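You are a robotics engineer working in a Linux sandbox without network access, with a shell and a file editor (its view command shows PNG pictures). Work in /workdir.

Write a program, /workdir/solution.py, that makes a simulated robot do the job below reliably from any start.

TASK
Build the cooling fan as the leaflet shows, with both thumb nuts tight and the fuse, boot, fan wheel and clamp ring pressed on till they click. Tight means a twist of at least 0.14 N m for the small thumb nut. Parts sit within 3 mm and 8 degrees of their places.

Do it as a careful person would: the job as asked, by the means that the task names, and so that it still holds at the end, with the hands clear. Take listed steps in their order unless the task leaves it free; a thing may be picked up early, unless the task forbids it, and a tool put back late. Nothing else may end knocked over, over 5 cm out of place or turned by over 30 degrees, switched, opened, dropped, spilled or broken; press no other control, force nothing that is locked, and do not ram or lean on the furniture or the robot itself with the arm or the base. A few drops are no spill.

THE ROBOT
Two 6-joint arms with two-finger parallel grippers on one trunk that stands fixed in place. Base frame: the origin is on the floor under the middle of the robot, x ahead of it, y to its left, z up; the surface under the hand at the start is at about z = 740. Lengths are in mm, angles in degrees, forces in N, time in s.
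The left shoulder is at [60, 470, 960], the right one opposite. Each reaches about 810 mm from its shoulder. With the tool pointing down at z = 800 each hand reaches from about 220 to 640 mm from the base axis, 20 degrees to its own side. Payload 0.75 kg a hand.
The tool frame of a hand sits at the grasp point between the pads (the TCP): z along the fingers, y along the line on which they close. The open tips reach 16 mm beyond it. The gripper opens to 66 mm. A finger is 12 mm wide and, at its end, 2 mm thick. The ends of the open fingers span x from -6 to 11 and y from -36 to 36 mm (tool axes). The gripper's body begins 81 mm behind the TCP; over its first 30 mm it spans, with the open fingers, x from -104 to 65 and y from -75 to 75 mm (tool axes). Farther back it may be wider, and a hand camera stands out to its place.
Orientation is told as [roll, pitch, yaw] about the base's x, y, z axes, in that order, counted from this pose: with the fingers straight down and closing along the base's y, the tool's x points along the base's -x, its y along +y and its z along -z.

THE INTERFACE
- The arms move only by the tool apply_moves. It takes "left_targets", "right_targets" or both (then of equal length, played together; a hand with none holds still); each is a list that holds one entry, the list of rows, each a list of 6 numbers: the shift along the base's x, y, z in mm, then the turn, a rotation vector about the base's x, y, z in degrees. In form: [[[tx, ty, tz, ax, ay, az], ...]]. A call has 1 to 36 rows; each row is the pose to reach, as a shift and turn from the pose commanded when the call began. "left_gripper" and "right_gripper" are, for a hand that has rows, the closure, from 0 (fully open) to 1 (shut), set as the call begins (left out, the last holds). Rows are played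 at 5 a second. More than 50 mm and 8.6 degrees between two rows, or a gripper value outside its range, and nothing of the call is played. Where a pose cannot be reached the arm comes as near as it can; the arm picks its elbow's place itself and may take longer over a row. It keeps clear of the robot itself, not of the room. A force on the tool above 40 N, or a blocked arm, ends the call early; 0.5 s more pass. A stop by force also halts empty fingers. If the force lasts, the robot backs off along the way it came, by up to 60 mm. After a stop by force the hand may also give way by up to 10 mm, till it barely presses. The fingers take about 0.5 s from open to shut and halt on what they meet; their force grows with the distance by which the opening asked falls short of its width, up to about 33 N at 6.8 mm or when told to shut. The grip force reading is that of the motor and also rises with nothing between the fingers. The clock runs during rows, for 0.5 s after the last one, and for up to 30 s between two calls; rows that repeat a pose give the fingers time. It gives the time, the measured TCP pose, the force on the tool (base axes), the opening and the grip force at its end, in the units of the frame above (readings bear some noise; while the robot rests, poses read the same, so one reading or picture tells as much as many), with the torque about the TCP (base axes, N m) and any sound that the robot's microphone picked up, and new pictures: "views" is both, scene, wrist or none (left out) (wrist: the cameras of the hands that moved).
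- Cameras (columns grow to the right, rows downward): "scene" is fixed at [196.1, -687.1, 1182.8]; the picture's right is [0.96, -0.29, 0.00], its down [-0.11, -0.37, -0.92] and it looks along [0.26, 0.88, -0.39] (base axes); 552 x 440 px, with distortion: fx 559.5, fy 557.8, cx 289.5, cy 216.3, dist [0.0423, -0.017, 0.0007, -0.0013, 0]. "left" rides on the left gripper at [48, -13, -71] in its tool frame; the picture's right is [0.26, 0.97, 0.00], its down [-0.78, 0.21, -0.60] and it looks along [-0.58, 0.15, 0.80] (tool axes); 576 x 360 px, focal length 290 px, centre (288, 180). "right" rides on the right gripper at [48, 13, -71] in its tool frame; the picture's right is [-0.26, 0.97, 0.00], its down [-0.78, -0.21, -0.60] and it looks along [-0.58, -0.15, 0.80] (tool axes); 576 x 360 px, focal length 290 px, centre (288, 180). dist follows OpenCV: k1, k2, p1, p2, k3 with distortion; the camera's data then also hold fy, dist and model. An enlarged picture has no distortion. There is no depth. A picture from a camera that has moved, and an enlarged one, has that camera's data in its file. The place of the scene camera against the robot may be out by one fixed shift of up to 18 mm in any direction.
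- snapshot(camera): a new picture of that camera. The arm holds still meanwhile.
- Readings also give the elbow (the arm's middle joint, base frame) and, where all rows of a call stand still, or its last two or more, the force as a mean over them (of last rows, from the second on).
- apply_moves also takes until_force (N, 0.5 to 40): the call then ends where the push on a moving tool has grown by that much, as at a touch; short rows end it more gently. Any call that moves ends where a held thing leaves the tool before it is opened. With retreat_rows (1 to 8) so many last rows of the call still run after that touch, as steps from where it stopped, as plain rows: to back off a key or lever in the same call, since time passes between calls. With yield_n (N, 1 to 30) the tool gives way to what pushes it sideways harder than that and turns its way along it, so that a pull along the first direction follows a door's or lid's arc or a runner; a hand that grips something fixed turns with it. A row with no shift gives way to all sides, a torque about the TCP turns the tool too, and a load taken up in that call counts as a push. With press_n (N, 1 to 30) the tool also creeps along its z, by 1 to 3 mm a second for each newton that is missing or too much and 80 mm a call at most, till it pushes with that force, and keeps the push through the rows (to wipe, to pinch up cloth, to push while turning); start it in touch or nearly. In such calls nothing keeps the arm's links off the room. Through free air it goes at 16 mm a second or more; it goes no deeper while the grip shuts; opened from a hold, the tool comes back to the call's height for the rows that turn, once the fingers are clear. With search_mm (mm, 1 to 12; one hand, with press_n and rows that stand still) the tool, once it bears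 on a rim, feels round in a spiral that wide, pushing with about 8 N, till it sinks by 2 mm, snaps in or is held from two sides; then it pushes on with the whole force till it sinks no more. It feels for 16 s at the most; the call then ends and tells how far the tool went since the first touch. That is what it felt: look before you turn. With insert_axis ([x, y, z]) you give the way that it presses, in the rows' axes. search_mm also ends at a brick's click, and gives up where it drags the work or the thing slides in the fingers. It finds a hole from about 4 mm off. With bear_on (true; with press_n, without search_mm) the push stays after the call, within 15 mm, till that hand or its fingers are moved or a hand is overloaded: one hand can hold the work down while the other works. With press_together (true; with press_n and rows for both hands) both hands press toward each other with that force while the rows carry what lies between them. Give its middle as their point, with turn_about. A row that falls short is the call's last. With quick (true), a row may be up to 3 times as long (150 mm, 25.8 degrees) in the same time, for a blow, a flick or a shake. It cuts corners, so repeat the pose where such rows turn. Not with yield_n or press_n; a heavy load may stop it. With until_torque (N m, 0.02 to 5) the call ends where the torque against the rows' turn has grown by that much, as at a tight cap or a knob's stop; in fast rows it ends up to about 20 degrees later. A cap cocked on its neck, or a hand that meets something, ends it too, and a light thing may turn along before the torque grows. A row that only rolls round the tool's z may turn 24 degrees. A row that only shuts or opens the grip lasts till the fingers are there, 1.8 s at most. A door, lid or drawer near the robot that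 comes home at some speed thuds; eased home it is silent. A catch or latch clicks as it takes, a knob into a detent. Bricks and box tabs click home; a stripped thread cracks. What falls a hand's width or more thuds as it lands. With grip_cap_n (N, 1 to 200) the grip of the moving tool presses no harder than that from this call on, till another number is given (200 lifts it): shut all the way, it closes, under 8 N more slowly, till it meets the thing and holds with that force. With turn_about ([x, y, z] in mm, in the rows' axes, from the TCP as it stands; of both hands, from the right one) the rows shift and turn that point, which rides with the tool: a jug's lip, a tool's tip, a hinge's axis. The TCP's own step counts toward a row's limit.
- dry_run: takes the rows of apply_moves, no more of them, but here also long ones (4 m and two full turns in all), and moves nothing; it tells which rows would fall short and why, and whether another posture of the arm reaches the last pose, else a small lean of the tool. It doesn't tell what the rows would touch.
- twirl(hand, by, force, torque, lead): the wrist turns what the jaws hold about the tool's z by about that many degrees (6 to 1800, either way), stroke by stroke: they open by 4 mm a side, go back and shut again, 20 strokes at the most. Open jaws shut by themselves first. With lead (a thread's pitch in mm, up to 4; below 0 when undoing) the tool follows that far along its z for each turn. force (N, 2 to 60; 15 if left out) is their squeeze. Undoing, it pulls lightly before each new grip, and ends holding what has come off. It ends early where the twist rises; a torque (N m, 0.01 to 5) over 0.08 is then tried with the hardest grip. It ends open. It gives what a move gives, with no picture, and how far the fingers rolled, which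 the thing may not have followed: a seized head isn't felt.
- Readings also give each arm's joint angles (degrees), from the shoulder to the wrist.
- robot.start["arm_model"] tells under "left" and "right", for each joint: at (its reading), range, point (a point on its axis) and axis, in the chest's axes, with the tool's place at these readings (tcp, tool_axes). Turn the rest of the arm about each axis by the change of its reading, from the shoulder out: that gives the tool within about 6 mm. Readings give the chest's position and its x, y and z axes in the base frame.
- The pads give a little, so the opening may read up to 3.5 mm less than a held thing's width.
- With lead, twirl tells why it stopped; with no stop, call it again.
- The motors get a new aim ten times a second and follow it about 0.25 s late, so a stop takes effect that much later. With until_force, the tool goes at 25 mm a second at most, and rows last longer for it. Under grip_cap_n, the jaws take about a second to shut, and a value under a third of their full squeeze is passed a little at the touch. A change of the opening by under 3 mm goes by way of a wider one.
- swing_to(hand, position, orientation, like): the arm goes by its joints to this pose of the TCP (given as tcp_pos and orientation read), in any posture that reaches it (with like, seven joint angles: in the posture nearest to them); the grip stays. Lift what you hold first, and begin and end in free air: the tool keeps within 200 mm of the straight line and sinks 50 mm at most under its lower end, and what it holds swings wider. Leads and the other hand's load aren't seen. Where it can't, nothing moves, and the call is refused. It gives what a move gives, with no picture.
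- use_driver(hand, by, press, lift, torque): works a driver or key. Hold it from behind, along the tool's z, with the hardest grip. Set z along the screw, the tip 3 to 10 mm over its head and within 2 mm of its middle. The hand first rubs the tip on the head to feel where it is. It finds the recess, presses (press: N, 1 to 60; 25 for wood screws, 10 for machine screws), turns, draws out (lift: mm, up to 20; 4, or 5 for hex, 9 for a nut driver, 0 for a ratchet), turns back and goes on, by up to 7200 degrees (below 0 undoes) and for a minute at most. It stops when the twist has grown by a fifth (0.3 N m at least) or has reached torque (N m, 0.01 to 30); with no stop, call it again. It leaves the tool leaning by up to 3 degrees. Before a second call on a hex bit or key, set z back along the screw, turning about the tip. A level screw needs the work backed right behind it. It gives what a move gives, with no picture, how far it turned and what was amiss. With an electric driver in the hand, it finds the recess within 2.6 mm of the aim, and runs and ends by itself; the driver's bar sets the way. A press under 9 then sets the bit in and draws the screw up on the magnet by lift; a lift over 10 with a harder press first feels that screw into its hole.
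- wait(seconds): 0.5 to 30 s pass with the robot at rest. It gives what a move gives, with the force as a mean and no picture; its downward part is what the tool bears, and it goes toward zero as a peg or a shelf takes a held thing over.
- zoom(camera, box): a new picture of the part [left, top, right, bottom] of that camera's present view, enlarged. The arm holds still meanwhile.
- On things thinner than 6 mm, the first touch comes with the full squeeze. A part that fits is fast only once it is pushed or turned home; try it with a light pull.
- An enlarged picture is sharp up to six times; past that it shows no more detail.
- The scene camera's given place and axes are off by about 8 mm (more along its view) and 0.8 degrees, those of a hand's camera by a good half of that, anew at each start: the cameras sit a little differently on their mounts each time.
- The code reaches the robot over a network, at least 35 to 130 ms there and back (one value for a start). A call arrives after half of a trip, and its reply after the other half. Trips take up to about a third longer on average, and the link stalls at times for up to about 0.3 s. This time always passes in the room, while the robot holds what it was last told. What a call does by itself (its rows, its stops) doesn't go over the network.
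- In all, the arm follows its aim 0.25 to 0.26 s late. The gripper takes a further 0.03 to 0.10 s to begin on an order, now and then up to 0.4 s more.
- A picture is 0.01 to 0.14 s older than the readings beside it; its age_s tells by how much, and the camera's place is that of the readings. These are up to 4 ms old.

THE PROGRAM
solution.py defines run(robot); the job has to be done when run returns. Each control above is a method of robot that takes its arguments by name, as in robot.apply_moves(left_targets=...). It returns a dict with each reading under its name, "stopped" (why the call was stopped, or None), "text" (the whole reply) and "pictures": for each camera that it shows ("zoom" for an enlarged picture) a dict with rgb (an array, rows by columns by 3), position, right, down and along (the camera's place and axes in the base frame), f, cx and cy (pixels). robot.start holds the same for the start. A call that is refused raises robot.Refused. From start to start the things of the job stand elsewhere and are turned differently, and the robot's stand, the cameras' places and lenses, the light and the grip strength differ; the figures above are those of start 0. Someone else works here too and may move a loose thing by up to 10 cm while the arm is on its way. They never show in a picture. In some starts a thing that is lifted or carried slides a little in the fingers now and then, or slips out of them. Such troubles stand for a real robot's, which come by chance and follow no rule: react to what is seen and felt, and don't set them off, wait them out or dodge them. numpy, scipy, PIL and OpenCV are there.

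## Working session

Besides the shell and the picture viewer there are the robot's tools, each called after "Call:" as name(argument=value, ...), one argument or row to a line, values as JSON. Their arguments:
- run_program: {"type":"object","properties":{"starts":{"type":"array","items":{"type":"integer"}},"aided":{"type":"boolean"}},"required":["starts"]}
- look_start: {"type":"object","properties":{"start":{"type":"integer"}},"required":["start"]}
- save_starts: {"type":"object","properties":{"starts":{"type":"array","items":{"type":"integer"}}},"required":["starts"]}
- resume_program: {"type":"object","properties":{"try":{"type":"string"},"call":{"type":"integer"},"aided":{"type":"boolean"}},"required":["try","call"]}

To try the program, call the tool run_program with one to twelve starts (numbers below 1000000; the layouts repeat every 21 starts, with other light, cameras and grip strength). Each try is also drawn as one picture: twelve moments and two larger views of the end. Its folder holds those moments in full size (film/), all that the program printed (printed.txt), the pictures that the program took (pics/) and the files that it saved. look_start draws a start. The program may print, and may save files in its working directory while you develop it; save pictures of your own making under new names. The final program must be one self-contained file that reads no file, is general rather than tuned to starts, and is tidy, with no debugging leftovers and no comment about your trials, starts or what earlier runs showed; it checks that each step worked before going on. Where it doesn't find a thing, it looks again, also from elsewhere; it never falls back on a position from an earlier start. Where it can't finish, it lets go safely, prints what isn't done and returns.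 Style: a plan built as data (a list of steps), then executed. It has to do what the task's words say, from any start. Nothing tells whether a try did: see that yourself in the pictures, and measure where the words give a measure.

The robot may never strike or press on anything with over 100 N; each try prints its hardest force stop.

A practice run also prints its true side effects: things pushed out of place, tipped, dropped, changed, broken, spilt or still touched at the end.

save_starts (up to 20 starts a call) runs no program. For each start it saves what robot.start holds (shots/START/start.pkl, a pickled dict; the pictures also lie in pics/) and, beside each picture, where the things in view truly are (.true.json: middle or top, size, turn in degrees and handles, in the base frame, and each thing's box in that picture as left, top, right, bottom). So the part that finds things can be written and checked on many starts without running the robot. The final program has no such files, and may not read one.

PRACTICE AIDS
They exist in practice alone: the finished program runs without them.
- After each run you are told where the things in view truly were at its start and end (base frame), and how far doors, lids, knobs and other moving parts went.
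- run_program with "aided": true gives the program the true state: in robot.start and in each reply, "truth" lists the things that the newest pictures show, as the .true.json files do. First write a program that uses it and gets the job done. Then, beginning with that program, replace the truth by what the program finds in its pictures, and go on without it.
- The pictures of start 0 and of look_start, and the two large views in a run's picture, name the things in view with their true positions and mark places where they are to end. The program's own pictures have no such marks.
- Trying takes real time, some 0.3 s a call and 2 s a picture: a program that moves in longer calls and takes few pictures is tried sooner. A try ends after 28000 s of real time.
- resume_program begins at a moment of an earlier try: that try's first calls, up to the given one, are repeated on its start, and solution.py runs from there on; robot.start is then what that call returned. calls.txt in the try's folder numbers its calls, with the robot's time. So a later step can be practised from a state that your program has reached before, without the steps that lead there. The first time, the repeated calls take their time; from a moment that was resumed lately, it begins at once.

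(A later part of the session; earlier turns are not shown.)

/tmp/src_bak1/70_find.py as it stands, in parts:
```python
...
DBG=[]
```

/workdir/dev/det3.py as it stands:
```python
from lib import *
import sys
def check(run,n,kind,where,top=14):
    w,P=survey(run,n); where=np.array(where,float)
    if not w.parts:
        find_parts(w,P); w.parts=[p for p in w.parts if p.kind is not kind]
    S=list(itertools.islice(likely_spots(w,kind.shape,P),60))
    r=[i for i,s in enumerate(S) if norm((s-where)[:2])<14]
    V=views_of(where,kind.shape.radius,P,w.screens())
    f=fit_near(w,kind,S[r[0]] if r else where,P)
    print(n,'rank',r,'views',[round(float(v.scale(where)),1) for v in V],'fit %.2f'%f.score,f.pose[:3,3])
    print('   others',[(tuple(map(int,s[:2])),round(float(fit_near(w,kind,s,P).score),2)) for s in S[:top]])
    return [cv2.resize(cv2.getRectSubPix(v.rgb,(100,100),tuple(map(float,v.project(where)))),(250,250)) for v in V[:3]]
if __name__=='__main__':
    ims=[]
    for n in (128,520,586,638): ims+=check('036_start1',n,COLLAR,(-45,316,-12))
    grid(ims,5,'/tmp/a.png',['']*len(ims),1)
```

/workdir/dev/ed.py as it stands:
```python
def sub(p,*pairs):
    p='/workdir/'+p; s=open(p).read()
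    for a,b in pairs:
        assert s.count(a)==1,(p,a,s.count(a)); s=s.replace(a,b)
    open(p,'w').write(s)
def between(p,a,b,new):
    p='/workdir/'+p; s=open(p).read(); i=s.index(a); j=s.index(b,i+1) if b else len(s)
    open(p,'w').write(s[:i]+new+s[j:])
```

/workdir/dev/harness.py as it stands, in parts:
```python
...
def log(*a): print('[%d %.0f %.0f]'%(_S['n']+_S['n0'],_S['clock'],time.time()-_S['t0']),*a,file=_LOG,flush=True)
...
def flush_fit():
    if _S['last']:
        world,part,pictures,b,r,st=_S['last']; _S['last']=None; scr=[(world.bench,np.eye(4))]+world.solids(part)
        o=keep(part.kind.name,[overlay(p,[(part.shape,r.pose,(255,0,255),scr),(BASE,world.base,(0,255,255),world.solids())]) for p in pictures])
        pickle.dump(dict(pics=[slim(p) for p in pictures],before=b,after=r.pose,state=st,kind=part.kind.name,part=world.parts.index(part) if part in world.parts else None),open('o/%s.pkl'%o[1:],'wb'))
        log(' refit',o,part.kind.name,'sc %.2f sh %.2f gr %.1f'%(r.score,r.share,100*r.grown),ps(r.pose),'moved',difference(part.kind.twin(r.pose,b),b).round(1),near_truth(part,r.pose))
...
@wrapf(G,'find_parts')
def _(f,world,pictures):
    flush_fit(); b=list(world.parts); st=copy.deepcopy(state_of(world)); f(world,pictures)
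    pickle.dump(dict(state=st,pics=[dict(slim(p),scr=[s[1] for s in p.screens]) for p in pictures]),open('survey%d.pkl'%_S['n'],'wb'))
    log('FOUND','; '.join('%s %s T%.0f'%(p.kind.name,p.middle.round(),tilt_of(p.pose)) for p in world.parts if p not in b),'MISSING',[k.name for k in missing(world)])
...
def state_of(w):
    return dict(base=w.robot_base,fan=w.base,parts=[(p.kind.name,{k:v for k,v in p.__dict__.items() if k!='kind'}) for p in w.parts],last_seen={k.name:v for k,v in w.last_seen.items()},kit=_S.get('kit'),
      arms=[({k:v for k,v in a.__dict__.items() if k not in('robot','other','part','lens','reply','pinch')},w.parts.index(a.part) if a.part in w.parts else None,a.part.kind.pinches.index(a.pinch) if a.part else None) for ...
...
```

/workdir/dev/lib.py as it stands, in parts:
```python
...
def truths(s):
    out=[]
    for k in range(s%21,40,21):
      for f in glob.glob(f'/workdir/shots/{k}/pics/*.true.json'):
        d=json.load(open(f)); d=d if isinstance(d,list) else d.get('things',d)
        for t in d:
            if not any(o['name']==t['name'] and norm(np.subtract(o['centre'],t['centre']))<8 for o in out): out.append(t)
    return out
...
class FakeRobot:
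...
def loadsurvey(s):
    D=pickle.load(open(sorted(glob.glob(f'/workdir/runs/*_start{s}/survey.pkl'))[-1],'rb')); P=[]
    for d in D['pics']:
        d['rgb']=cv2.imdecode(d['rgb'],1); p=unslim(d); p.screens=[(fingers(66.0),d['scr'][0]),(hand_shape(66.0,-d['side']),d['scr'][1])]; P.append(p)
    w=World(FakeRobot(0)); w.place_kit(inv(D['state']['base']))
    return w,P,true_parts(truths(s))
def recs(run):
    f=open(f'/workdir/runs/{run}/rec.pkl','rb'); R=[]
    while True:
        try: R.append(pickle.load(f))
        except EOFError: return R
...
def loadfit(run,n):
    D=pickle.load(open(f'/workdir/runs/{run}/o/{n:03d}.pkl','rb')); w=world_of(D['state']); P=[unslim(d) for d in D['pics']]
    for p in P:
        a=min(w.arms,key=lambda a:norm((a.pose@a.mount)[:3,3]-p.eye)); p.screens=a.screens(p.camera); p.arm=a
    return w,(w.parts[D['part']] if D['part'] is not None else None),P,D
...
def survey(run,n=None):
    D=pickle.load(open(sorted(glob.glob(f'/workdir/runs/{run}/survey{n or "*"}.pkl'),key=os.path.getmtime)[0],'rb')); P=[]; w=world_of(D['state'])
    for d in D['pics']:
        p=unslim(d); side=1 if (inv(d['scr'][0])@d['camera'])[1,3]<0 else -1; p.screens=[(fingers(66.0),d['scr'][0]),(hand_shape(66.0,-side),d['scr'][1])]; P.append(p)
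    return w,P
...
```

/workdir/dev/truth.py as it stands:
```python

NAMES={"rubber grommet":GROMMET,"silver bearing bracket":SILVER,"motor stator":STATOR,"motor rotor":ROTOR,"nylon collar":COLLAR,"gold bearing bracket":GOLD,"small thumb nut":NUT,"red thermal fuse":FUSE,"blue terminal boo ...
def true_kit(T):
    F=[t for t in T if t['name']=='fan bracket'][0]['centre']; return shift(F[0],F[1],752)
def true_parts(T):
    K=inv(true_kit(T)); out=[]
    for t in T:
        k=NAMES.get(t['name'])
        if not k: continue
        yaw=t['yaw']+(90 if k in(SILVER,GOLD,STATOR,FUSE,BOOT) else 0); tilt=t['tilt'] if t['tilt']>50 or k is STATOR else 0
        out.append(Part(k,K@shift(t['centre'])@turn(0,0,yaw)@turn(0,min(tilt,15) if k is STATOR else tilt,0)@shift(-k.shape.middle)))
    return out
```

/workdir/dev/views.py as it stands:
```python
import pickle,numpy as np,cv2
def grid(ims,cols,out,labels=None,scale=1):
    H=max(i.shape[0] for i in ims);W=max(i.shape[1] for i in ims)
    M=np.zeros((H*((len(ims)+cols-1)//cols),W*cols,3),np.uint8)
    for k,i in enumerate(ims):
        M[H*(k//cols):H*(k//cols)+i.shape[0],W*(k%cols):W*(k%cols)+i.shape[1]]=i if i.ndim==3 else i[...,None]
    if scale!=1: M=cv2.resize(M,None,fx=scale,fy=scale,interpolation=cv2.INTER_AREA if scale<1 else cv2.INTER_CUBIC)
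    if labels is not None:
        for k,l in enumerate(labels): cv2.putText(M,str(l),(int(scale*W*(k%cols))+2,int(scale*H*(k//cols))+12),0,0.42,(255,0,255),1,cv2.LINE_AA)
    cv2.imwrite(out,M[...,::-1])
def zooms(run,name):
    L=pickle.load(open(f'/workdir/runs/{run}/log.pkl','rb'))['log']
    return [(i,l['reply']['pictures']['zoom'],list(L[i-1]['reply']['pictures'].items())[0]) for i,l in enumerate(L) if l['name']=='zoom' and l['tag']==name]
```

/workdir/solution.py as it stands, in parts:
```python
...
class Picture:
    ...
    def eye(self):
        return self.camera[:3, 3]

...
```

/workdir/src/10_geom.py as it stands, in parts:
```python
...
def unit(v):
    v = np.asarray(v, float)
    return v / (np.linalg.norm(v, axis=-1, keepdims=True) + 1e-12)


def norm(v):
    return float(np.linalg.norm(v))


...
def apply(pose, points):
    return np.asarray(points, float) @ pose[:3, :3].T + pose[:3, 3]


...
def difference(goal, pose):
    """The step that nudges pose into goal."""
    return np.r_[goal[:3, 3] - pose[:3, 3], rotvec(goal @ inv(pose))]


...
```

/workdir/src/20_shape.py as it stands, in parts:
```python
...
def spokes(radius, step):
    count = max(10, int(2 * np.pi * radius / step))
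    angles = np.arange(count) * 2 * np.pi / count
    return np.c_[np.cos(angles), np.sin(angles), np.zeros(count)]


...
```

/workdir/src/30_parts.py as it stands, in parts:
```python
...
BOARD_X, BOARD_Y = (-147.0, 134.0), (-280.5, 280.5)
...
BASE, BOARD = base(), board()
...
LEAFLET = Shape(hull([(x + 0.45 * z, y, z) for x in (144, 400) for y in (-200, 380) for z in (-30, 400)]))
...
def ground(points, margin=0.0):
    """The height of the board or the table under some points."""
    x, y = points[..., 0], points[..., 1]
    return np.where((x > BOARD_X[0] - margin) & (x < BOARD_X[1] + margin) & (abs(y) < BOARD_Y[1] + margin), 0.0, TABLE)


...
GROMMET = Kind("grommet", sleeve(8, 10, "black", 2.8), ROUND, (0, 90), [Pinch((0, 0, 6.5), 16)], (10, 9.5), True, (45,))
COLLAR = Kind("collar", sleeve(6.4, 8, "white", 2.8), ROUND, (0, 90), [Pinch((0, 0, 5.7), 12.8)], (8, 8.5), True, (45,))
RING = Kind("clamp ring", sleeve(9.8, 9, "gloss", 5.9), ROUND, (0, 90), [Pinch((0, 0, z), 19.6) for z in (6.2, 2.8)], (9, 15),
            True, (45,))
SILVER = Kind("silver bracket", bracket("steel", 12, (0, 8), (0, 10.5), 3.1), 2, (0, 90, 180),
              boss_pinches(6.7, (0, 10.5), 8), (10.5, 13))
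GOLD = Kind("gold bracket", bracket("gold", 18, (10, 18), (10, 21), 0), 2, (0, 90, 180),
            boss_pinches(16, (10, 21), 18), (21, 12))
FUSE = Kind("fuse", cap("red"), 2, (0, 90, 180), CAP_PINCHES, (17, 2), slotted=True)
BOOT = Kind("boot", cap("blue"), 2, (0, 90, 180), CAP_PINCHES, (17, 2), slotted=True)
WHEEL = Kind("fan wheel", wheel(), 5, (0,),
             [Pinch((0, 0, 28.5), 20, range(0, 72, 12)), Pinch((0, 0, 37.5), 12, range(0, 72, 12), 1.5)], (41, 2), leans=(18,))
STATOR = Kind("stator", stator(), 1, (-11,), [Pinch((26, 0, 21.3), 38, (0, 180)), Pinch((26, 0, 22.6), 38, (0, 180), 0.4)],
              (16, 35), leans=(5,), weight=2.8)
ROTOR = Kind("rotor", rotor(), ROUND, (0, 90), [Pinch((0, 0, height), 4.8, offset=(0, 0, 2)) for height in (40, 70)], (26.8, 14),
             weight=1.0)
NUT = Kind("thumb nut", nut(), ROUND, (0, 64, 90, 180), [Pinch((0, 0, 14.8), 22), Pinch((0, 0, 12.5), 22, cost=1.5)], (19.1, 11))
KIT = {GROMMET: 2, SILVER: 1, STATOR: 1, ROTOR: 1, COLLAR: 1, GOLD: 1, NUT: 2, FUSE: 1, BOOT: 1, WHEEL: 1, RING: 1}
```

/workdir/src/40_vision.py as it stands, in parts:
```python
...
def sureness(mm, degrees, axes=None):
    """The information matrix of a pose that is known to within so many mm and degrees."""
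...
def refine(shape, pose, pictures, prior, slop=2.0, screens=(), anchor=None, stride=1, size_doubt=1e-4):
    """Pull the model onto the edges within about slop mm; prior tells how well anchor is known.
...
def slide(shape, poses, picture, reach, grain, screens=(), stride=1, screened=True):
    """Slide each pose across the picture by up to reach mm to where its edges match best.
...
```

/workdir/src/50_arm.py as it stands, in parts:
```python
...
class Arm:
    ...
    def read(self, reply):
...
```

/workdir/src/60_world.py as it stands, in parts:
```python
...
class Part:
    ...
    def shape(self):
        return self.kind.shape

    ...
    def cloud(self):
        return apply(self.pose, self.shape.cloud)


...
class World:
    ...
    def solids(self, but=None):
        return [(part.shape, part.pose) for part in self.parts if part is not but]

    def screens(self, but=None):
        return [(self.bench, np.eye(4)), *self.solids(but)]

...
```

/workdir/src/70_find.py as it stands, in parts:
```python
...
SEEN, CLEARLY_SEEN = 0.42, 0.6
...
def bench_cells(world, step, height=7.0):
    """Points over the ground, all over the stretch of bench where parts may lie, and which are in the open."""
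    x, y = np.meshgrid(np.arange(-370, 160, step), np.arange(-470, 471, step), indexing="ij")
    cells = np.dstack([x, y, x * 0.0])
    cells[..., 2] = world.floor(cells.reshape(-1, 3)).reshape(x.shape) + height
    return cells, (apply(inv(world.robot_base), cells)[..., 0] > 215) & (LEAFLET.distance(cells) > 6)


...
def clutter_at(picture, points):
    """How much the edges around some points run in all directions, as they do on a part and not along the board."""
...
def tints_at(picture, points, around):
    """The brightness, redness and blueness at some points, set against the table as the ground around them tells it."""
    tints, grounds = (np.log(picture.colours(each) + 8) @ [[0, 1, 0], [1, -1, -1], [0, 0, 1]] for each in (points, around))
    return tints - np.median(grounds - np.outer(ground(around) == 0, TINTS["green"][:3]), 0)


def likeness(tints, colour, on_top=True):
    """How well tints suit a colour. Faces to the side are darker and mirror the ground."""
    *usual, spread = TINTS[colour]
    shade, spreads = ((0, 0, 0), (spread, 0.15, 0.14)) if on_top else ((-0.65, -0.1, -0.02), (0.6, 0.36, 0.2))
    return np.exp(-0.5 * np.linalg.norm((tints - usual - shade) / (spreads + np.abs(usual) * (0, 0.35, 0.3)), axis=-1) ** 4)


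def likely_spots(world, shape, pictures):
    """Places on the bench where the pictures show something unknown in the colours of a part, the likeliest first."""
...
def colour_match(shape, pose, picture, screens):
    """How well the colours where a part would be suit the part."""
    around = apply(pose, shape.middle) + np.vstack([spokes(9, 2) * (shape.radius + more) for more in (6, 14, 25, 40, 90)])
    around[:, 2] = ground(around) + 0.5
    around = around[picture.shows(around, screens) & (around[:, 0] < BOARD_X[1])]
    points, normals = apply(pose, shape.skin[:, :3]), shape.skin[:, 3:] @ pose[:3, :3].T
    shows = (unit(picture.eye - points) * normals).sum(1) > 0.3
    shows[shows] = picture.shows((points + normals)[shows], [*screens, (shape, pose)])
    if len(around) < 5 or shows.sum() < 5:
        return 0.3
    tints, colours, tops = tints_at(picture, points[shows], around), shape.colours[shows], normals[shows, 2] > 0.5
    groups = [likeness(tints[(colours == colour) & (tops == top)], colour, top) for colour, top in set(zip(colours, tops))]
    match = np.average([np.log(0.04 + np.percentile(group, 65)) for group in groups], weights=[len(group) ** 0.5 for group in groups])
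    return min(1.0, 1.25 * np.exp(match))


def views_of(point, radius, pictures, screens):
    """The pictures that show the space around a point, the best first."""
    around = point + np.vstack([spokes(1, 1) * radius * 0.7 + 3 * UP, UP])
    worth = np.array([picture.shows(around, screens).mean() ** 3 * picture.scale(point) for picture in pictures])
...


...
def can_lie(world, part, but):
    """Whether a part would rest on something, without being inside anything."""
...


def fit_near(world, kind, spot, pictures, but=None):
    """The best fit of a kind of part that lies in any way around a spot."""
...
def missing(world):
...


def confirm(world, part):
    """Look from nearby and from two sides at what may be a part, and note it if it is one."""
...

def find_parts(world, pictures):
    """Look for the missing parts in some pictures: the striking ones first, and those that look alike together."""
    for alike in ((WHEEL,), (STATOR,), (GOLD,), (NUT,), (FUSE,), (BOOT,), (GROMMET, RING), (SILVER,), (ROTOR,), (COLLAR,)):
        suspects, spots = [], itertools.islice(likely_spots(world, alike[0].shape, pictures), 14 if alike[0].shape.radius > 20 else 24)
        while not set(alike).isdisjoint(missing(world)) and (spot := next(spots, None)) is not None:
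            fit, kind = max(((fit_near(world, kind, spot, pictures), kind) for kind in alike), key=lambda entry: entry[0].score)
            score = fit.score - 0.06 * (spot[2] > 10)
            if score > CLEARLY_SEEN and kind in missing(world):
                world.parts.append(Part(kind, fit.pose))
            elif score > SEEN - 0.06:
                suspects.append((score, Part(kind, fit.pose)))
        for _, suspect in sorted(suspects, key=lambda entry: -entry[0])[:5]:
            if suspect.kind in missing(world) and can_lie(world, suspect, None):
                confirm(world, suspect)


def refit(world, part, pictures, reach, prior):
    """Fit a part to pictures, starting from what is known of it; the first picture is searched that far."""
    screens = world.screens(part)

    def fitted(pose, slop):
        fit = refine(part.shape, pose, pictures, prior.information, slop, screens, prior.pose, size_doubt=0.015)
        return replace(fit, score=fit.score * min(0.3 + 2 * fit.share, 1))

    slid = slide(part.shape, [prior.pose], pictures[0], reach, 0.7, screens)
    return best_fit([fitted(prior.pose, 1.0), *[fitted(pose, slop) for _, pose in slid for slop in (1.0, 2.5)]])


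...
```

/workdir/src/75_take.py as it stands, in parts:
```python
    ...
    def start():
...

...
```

```bash
cd /workdir/dev; export OMP_NUM_THREADS=1; grep -n "TINTS" -A4 ../src/30_parts.py ../src/20_shape.py | head -12; sed -n 48,62p ../src/30_parts.py; python - <<'EOF'
from lib import *
print([ (r['n'],r['w']) for r in recs('039_start16') if 1150<r['n']<1160])
print([j['range'] for j in FakeRobot(0).start['arm_model']['left']['joints']] if 'joints' in FakeRobot(0).start['arm_model']['left'] else FakeRobot(0).start['arm_model']['left'])
from det3 import check
ims=[]
for n,wh in ((449,(84,290,0)),(605,(84,290,0)),(892,(-311,-57,-12)),(1004,(-311,-57,-12))): ims+=check('039_start16',n,STATOR,wh,4)
grid(ims,6,'/tmp/a.png',['']*len(ims),1)
EOF
```

```text
../src/30_parts.py:11:TINTS = {"green": (-0.18, -0.23, -0.1, 0.2), "blue": (-0.3, -0.36, 0.48, 0.35), "red": (-0.65, 0.92, -0.07, 0.45),
../src/30_parts.py-12-         "black": (-1.0, 0.02, 0.03, 0.55), "white": (0.42, 0.04, 0.0, 0.27), "cream": (0.37, 0.05, -0.04, 0.25),
../src/30_parts.py-13-         "gold": (-0.1, 0.15, -0.63, 0.55), "brass": (-0.12, 0.23, -0.87, 0.75), "copper": (-0.35, 0.5, -0.43, 0.8),
../src/30_parts.py-14-         "iron": (-0.35, 0.0, 0.02, 0.85), "steel": (0.08, 0.02, 0.0, 0.55), "gloss": (-0.8, 0.01, 0.03, 1.1)}
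../src/30_parts.py-15-
def bracket(colour, legs, bar, boss, cone):
    bush = spokes(4.3, 2)
    return Shape(
        Piece(np.zeros((0, 14)), np.c_[bush * 4.3 + boss[1] * UP, bush * 0 + UP], "brass" if cone else colour),
        *[tube(7.5, 0, legs, colour, (0, side * STUD_Y), bore=2.8, rounding=(0.5, 0.5)) for side in SIDES],
        *[block((-6, 6), (6 * side, 28 * side), bar, colour, 0.8) for side in SIDES],
        tube(9.4, *boss, colour, bore=2.7, mouth=(0, cone), rounding=(0.5, 0.5)))


def stator():
    pieces = [block((-20, 20), (-40, 40), (0, 16), "iron", step=1.5), marking((0, 0), 15.7, 16),
              block((24, 51), (-17, 17), (-6.5, 22.5), "copper", 3, step=1.5),
              block((29, 47), (-18, 18), (22, 24), "cream", step=1.5)]
    for side in SIDES:
        pieces += [block((19, 46), (18 * side, 29 * side), (0, 16), "iron", step=1.5),
[(1153, 4.8), (1154, 4.8), (1159, 4.8)]
{'at': [9.81, 3.01, 0.0, 86.6, 0.07, 91.23, 9.78], 'range': [[-175.0, 175.0], [-104.0, 70.0], [0.0, 0.0], [2.0, 178.0], [-175.0, 175.0], [-105.0, 126.0], [-175.0, 175.0]], 'point': [[60.0, 470.0, -48.0], [60.0, 470.0, 0.0], [60.0, 470.0, 0.0], [134.1, 457.2, 296.5], [331.2, 423.1, 297.8], [429.7, 406.0, 298.5], [428.2, 406.2, 193.8]], 'axis': [[0.0, 0.0, -1.0], [0.1705, 0.9854, 0.0], [0.0, 0.0, 0.0], [0.1705, 0.9854, 0.0], [-0.9853, 0.1705, -0.0069], [0.1705, 0.9854, -0.0012], [0.0145, -0.0013, 0.9999]], 'slides': [False, False, False, False, False, False, False], 'tcp': [426.9, 406.3, 98.8], 'tool_axes': [[-0.9999, -0.0001, 0.0137], [-0.0001, 1.0, 0.0013], [-0.0137, 0.0013, -0.9999]]}
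449 rank [8] views [2.1, 2.1, 1.4, 3.1, 1.2] fit 0.00 [0. 0. 0.]
   others [((-6, -2), 0.0), ((114, 294), 0.0), ((2, 26), 0.0), ((2, -30), 0.0)]
605 rank [] views [2.2, 1.9, 1.5, 3.0, 1.3] fit 0.00 [0. 0. 0.]
   others [((114, 254), 0.0), ((122, 282), 0.0), ((122, 226), 0.0), ((-10, -6), 0.0)]
892 rank [48] views [3.3, 3.0, 2.7] fit 0.61 [-317.75  -44.58   -8.58]
   others [((114, 214), 0.0), ((122, -46), 0.0), ((110, 78), 0.0), ((110, -6), 0.0)]
1004 rank [] views [2.5, 1.8] fit 0.47 [-318.56  -45.16   -6.3 ]
   others [((-302, -94), 0.47), ((-2, -2), 0.0), ((-294, -66), 0.47), ((-10, -30), 0.0)]
```

View /tmp/a.png

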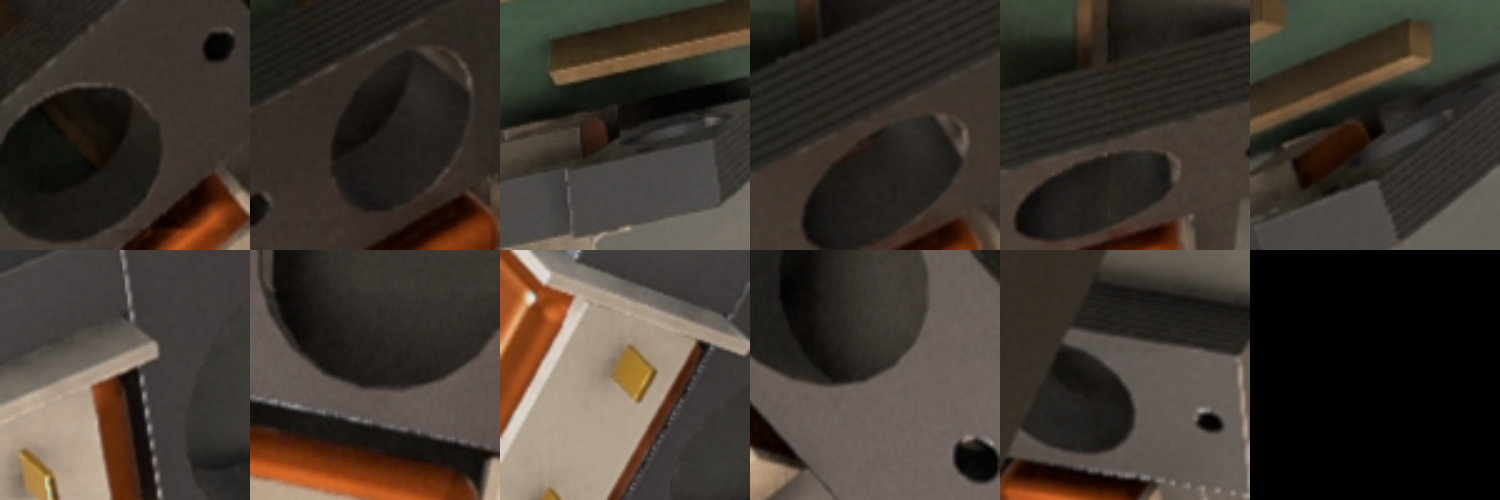

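```bash
cd /workdir/dev; export OMP_NUM_THREADS=1; python - <<'EOF'
from lib import *
import sol
for n,pose in ((449,None),(892,None),(1004,None)):
    w,P=survey('039_start16',n)
    pose=loadfit('039_start16',102 if n<800 else 156)[3]['after']; sh=STATOR.shape; mid=apply(pose,sh.middle); scr=w.screens()
    for v in views_of(mid,sh.radius,P,scr)[:4]:
        s=slide(sh,[pose],v,8,1,scr)[0]; f=refine(sh,s[1],[v],sureness(4,4),2,scr)
        around = apply(f.pose, sh.middle) + np.vstack([spokes(9, 2) * (sh.radius + more) for more in (6, 14, 25, 40, 90)])
        around[:, 2] = ground(around) + 0.5
        around = around[v.shows(around, scr) & (around[:, 0] < BOARD_X[1])]
        points, normals = apply(f.pose, sh.skin[:, :3]), sh.skin[:, 3:] @ f.pose[:3, :3].T
        shows = (unit(v.eye - points) * normals).sum(1) > 0.3
        shows[shows] = v.shows((points + normals)[shows], [*scr, (sh, f.pose)])
        tints, colours, tops = tints_at(v, points[shows], around), sh.colours[shows], normals[shows, 2] > 0.5
        print(n,'slide %.2f fit %.2f sh %.2f col %.2f'%(s[0],f.score,f.share,colour_match(sh,f.pose,v,scr)),difference(f.pose,pose)[:3].round(1))
        for c,t in sorted(set(zip(colours,tops))):
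            T=tints[(colours==c)&(tops==t)]; print('      ',c,t,len(T),np.median(T,0),'%.2f'%np.percentile(likeness(T,c,t),65),end=';')
        print()
EOF
```

```text
449 slide 0.75 fit 0.69 sh 1.00 col 0.76 [-0.1  0.3 -0.6]
       brass False 8 [ 0.09  0.23 -0.77] 0.17;       brass True 2 [-0.2   0.28 -0.62] 0.78;       copper False 14 [-0.51  0.67 -0.43] 0.13;       copper True 14 [-0.33  0.22 -0.45] 0.00;       cream False 30 [ 0.12  0.08 -0.06] 0.94;       cream True 42 [ 0.37  0.08 -0.05] 1.00;       iron False 92 [-0.7   0.01 -0.  ] 0.99;       iron True 181 [-0.66  0.06  0.02] 0.96;
449 slide 0.83 fit 0.65 sh 1.00 col 0.74 [1.8 1.  0. ]
       brass False 4 [-0.13  0.3  -1.08] 0.55;       brass True 2 [-0.08  0.25 -0.59] 0.88;       copper False 14 [-0.96  0.69 -0.68] 0.03;       copper True 14 [-0.33  0.39 -0.32] 0.00;       cream False 12 [-0.05  0.08 -0.05] 0.96;       cream True 44 [ 0.33  0.08 -0.05] 1.00;       iron False 54 [-0.85 -0.02 -0.01] 0.99;       iron True 186 [-0.55  0.03  0.03] 1.00;
449 slide 0.85 fit 0.73 sh 0.92 col 0.77 [ 1.  -0.6 -1.7]
       brass False 6 [-0.5   0.22 -0.49] 0.64;       cream False 33 [-0.09  0.07 -0.08] 0.88;       iron False 42 [-0.33 -0.01  0.07] 0.38;
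449 slide 0.80 fit 0.74 sh 0.90 col 0.60 [ 0.6 -1.4 -0.8]
       brass False 1 [-0.08  0.07 -0.27] 0.01;       cream False 28 [-0.15  0.07 -0.08] 0.93;       iron False 42 [-0.31 -0.02  0.07] 0.35;
892 slide 1.00 fit 0.73 sh 1.00 col 0.80 [ 0.4 -0.2 -1. ]
       brass True 2 [ 0.36  0.19 -0.6 ] 0.66;       copper True 14 [-0.54  0.7  -0.91] 0.01;       cream True 46 [ 0.42  0.06 -0.06] 1.00;       iron True 186 [-0.21  0.03  0.06] 0.99;
892 slide 0.99 fit 0.77 sh 1.00 col 0.49 [-0.3 -0.4  0.7]
       brass False 6 [ 0.15  0.24 -0.9 ] 0.07;       brass True 2 [-0.34  0.27 -1.14] 0.86;       copper False 42 [-0.26  0.61 -0.66] 0.14;       copper True 14 [-0.44  0.5  -0.33] 0.48;       cream False 30 [0.61 0.02 0.01] 0.17;       cream True 44 [ 0.39  0.06 -0.05] 1.00;       iron False 20 [ 0.26 -0.03  0.13] 0.00;       iron True 178 [-0.54  0.04  0.06] 0.99;
892 slide 0.94 fit 0.74 sh 0.98 col 0.92 [-0.7 -1.7  1.4]
       brass False 4 [-0.22  0.28 -0.81] 0.67;       brass True 2 [-0.76  0.35 -1.01] 0.55;       copper True 14 [-0.59  0.67 -0.81] 0.06;       cream False 32 [-0.27  0.05 -0.02] 0.99;       cream True 44 [ 0.36  0.07 -0.06] 1.00;       iron False 61 [-0.48 -0.04  0.08] 0.62;       iron True 178 [-0.62  0.05  0.05] 0.98;
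1004 slide 0.87 fit 0.75 sh 0.65 col 0.69 [-1.  -0.4  2.3]
       brass False 4 [-0.22  0.24 -0.48] 0.43;       copper False 20 [-1.59  0.65 -0.43] 0.12;       copper True 5 [-0.26  0.67 -0.84] 0.07;       cream False 26 [ 0.09  0.1  -0.11] 0.64;       cream True 16 [ 0.36  0.05 -0.04] 1.00;       iron False 43 [-0.34  0.05  0.02] 0.40;       iron True 151 [-0.31  0.03  0.07] 0.98;
1004 slide 0.74 fit 0.62 sh 0.78 col 0.80 [-0.1 -2.2 -0.8]
       brass False 8 [-0.33  0.26 -0.67] 0.76;       brass True 2 [-0.03  0.2  -0.43] 0.54;       copper False 14 [-1.11  0.76 -0.41] 0.01;       copper True 14 [-0.08  0.22 -0.16] 0.39;       cream False 29 [ 0.17  0.08 -0.08] 0.62;       cream True 42 [ 0.34  0.05 -0.04] 1.00;       iron False 66 [-0.33  0.04  0.01] 0.78;       iron True 114 [-0.36  0.02  0.06] 0.99;
```

```bash
cd /workdir/dev; cat det1.py; ls ../runs/*/survey*.pkl | sed 's/..\/runs\///' | tr '\n' ' '
```

```text
from lib import *
import lib; lib._m.confirm=lambda w,p:(print("  confirm",p.kind.name,p.middle.round()),w.parts.append(p))
cv2.setNumThreads(1)
import lib; DBG=[]; _o=fit_near
def _f(w,k,*a):
    f=_o(w,k,*a); DBG.append((k,f)); return f
lib._m.fit_near=_f
for s in map(int,sys.argv[1:]):
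    w,P,T=loadsurvey(s); t0=time.time(); DBG.clear(); find_parts(w,P); msg=[]; lo=(9,''); hi=(0,'')
    for t in T:
        c=[p for p in w.parts if p.kind is t.kind and norm(p.middle-t.middle)<14]
        sc=max([f.score for k,f in DBG if k is t.kind and norm(apply(f.pose,k.shape.middle)-t.middle)<14],default=0); lo=min(lo,(round(sc,2),t.kind.name))
        if not c: msg.append('MISS %s %s %.2f'%(t.kind.name,t.middle.round(),sc))
        else:
            a,b=tilt_of(c[0].pose),tilt_of(t.pose)
            if t.kind.reversible or t.kind in(FUSE,BOOT): a,b=min(a,180-a),min(b,180-b)
            if abs(a-b)>17: msg.append('tilt %s %.0f/%.0f'%(t.kind.name,a,b))
    for k,f in DBG:
        m=apply(f.pose,k.shape.middle)
        if not any(t.kind is k and norm(m-t.middle)<max(14,k.shape.radius) for t in T):
            on=[t.kind.name for t in T if norm(m-t.middle)<max(14,t.shape.radius)]
            hi=max(hi,(round(f.score,2),k.name+str(on or m.round())))
    for p in w.parts:
        if not any(t.kind is p.kind and norm(p.middle-t.middle)<14 for t in T): msg.append('FALSE %s %s'%(p.kind.name,p.middle.round()))
    print(s,'%.0fs'%(time.time()-t0),'lo',*lo,'hi',*hi,'|','; '.join(msg),flush=True)
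    pickle.dump([(p.kind.name,p.pose) for p in w.parts],open(f'/tmp/found{s}.pkl','wb'))
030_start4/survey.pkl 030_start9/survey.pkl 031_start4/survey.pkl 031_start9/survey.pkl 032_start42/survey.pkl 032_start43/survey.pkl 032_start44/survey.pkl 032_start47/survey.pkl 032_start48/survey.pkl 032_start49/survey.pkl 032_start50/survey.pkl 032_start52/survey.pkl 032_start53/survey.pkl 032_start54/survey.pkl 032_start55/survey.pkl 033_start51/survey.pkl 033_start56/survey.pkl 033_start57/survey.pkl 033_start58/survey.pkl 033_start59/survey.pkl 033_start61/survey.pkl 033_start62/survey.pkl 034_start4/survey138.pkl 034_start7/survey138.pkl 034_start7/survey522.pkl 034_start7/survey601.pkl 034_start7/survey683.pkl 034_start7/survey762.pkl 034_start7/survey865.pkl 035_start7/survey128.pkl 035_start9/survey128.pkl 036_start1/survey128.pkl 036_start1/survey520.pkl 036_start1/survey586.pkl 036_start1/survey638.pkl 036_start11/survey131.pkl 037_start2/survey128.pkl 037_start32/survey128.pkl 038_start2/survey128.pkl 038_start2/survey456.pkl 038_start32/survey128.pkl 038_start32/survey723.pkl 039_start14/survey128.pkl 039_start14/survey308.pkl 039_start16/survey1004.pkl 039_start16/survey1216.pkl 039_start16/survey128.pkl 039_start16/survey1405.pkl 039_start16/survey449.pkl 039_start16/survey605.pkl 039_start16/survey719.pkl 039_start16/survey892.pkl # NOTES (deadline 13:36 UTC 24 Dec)
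```

```bash
cd /workdir/dev; export OMP_NUM_THREADS=1; cat > det4.py <<'EOF'
from lib import *
cv2.setNumThreads(1)
def sets():
    for s in (4,9,42,43,44,47,48,49,50,51,52,53,54,55,56,57,58,59,61,62): yield str(s),lambda s=s:loadsurvey(s)
    for r,n in (('035_start7',128),('035_start9',128),('036_start1',128),('036_start11',131),('038_start2',128),('038_start32',128),('039_start14',128),('039_start16',128)):
        yield r,lambda r=r,n=n:(*survey(r,n),true_parts(truths(int(r[9:]))))
def layers(world,shape,pictures):
    height = min(np.ptp(shape.cloud[:, 2]) / 2 + 3, 20)
    cells, in_open = bench_cells(world, 4, height)
    colours, amounts = np.unique(shape.colours, return_counts=True)
    points, known = cells.reshape(-1, 3), [(BASE, world.base), (LEAFLET, np.eye(4)), *world.solids()]
    out=[]
    for picture in pictures:
        seen = picture.shows(points, known)
        if seen.any():
            tints = tints_at(picture, points, points[seen]).reshape(cells.shape)
            out.append((seen.reshape(in_open.shape),clutter_at(picture, cells).astype(np.float16),tints.astype(np.float16)))
    return cells,in_open,out
if __name__=='__main__':
  for i,(name,f) in enumerate(sets()):
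    if i%2!=int(sys.argv[1]): continue
    w,P,T=f(); D={}
    for k in KIT: D[k.name]=(layers(w,k.shape,P),[t.middle for t in T if t.kind is k])
    pickle.dump(D,open('/tmp/lay_%s.pkl'%name,'wb'))
  if sys.argv[1]=='0':
    for n,m in ((449,(84,290,18)),(605,(84,290,18)),(892,(-311,-57,6)),(1004,(-311,-57,6))):
        w,P=survey('039_start16',n); pickle.dump({'stator':(layers(w,STATOR.shape,P),[np.array(m)])},open('/tmp/lay_x%d.pkl'%n,'wb'))
EOF
time (python det4.py 0 & python det4.py 1; wait); du -sh /tmp/lay_4.pkl
cat > det5.py <<'EOF'
from lib import *
import collections
K={k.name:k for k in KIT}
def blur(a,s): return np.atleast_3d(cv2.GaussianBlur(np.asarray(a,np.float32),(0,0),s))
def old(shape,in_open,V):
    colours, amounts = np.unique(shape.colours, return_counts=True); sums,count=0,1e-6
    for seen,cl,t in V:
        sums=sums+np.dstack([np.log(cl.astype(float)+.002),*[likeness(t.astype(float),c) for c in colours]])*seen[...,None]; count=count+seen[...,None]
    in_open=in_open&(count[...,0]>=1); means=sums/count
    clutter = np.clip(np.exp(means[..., :1]) - 0.04, 0, 0.15) * in_open[..., None]
    odds = blur(clutter * (means[..., 1:] + 0.02), 0.4 + shape.radius / 12)
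    return (odds ** (amounts ** 0.5 / np.sum(amounts ** 0.5))).prod(2) * in_open
def perview(shape,in_open,V,div=12,floor=.02,ex=.5,eps=3e-4):
    colours, amounts = np.unique(shape.colours, return_counts=True); sums,count=0,1e-6
    for seen,cl,t in V:
        c=np.clip(cl.astype(float)-.04,0,.15)*seen
        o=blur(np.dstack([c*(likeness(t.astype(float),col)+floor) for col in colours]),.4+shape.radius/div)
        sums=sums+np.log(o+eps)@(amounts**ex/np.sum(amounts**ex))*seen; count=count+seen
    return np.exp((sums+.3*np.log(eps))/(count+.3))*in_open*(count>=1)
def ranks(shape,cells,odds,mids):
    pts=cells.reshape(-1,3); R=[99]*len(mids)
    for i in range(70):
        spot=pts[odds.argmax()]; odds[np.linalg.norm((cells - spot)[..., :2], axis=2) < 10 + shape.radius / 3] = 0
        R=[min(r,i) if abs(spot-m)[:2].max()<.5*shape.radius+6 else r for r,m in zip(R,mids)]
        if max(R)<99: break
    return R
def test(methods,kinds=None):
    S=collections.defaultdict(list)
    for f in sorted(glob.glob('/tmp/lay_*.pkl')):
        for k,((cells,in_open,V),mids) in pickle.load(open(f,'rb')).items():
            if kinds and k not in kinds: continue
            for name,m in methods.items(): S[k,name]+=ranks(K[k].shape,cells,m(K[k].shape,in_open,V),mids)
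    for k in sorted(S): print(*k,'median',np.median(S[k]),'worst',sorted(S[k])[-6:])
if __name__=='__main__': test(dict(old=old,per=perview))
EOF
time python det5.py
```

```text
32M	/tmp/lay_4.pkl
boot old median 0.0 worst [0, 0, 0, 0, 0, 0]
boot per median 0.0 worst [0, 0, 0, 0, 0, 0]
clamp ring old median 4.5 worst [24, 30, 34, 43, 44, 48]
clamp ring per median 4.0 worst [28, 30, 31, 33, 38, 46]
collar old median 3.0 worst [7, 9, 11, 11, 17, 21]
collar per median 2.0 worst [10, 10, 11, 12, 17, 42]
fan wheel old median 1.0 worst [3, 3, 5, 6, 7, 8]
fan wheel per median 1.0 worst [2, 3, 3, 4, 6, 8]
fuse old median 0.0 worst [0, 0, 0, 0, 0, 0]
fuse per median 0.0 worst [0, 0, 0, 0, 0, 0]
gold bracket old median 0.0 worst [0, 0, 0, 0, 0, 2]
gold bracket per median 0.0 worst [0, 0, 0, 0, 0, 2]
grommet old median 1.0 worst [3, 3, 3, 4, 5, 6]
grommet per median 1.0 worst [2, 2, 2, 2, 3, 3]
rotor old median 1.0 worst [3, 3, 5, 5, 5, 6]
rotor per median 1.0 worst [4, 4, 4, 5, 10, 10]
silver bracket old median 1.0 worst [4, 4, 4, 4, 6, 6]
silver bracket per median 1.0 worst [4, 5, 7, 8, 24, 32]
stator old median 0.0 worst [2, 2, 3, 4, 4, 23]
stator per median 0.0 worst [6, 8, 9, 10, 13, 16]
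thumb nut old median 1.0 worst [3, 3, 3, 4, 5, 6]
thumb nut per median 1.0 worst [3, 4, 4, 5, 6, 9]
real	1m45.075s
user	3m23.766s
sys	0m3.094s

real	0m22.738s
user	0m20.645s
sys	0m1.991s
```

```bash
cd /workdir; rm /tmp/lay_*.pkl; python - <<'EOF'
exec(open('/workdir/dev/ed.py').read())
sub('src/30_parts.py',('"copper": (-0.35, 0.5, -0.43, 0.8)','"copper": (-0.35, 0.56, -0.56, 0.8)'),('leans=(5,), weight=2.8','leans=(5, 24), weight=2.8'))
sub('src/70_find.py',('''    """How well the colours where a part would be suit the part."""''','''    """How well the colours where a part would be suit the part. They count for less on a large part, which its edges tell."""'''),
('''    return min(1.0, 1.25 * np.exp(match))
''','''    return min(1.0, 1.25 * np.exp(match)) ** (0.4 if shape.radius > 50 else 1)
'''))
between('src/70_find.py','def find_parts(','def refit(','''def find_parts(world, pictures, wanted):
    """Look for the missing parts in some pictures, the striking ones first and the wanted kind with more persistence."""
    for alike in ((WHEEL,), (STATOR,), (GOLD,), (NUT,), (FUSE,), (BOOT,), (GROMMET, RING), (SILVER,), (ROTOR,), (COLLAR,)):
        suspects, spots = [], likely_spots(world, alike[0].shape, pictures)
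        for rank in range(60):
            is_urgent = wanted in alike and all(part.fitted for part in world.parts if part.kind is wanted)
            if set(alike).isdisjoint(missing(world)) or rank > 20 and not is_urgent or (spot := next(spots, None)) is None:
                break
            fit, kind = max(((fit_near(world, kind, spot, pictures), kind) for kind in alike), key=lambda entry: entry[0].score)
            score = fit.score - 0.06 * (spot[2] > 10) - rank / 1000
            if score > CLEARLY_SEEN and kind in missing(world):
                world.parts.append(Part(kind, fit.pose))
            elif score > SEEN - 0.06:
                suspects.append((score, Part(kind, fit.pose)))
        for _, suspect in sorted(suspects, key=lambda entry: -entry[0])[:5]:
            if suspect.kind in missing(world) and can_lie(world, suspect, None):
                confirm(world, suspect)


''')
sub('src/70_find.py',("        find_parts(world, pictures)\n","        find_parts(world, pictures, kind)\n"))
sub('dev/harness.py',('''def _(f,world,pictures):
    flush_fit(); b=list(world.parts); st=copy.deepcopy(state_of(world)); f(world,pictures)''','''def _(f,world,pictures,*a):
    flush_fit(); b=list(world.parts); st=copy.deepcopy(state_of(world)); f(world,pictures,*a)'''))
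sub('dev/det1.py',("for s in map(int,sys.argv[1:]):\n    w,P,T=loadsurvey(s); t0=time.time(); DBG.clear(); find_parts(w,P)","from det4 import sets\nfor s in sys.argv[1:]:\n    w,P,T=dict(sets())[s](); t0=time.time(); DBG.clear(); find_parts(w,P,GROMMET)"))
EOF
grep -n "def between" -A8 dev/ed.py; cd dev;  export OMP_NUM_THREADS=1; python -c "
from lib import *
print({k.name:round(k.shape.radius) for k in KIT})"; time (python det1.py 039_start16 58 57 036_start1 038_start2 > /tmp/o1 & python det1.py 039_start14 42 47 59 62 > /tmp/o2; wait); cat /tmp/o1 /tmp/o2
```

```text
6:def between(p,a,b,new):
7-    p='/workdir/'+p; s=open(p).read(); i=s.index(a); j=s.index(b,i+1) if b else len(s)
8-    open(p,'w').write(s[:i]+new+s[j:])
{'grommet': 9, 'silver bracket': 40, 'stator': 56, 'rotor': 41, 'collar': 7, 'gold bracket': 41, 'thumb nut': 14, 'fuse': 11, 'boot': 11, 'fan wheel': 53, 'clamp ring': 11}
039_start16 32s lo 0.64 collar hi 0.48 grommet['clamp ring'] | 
58 26s lo 0.67 collar hi 0.51 grommet['clamp ring'] | 
57 49s lo 0.69 fan wheel hi 0.59 clamp ring[ 58. -39.  16.] | tilt fan wheel 20/0
  confirm collar [-44. 316.  -9.]
036_start1 59s lo 0.55 collar hi 0.6 clamp ring['grommet'] | 
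038_start2 26s lo 0.65 boot hi 0.54 grommet['clamp ring'] | 
039_start14 30s lo 0.66 silver bracket hi 0.53 grommet['clamp ring'] | 
42 46s lo 0.61 stator hi 0.5 grommet['clamp ring'] | 
47 34s lo 0.64 silver bracket hi 0.49 grommet['clamp ring'] | 
59 38s lo 0.61 collar hi 0.48 grommet['clamp ring'] | tilt clamp ring 40/0
62 24s lo 0.61 silver bracket hi 0.63 grommet['clamp ring'] | 
real	3m14.985s
user	6m4.267s
sys	0m1.661s
```

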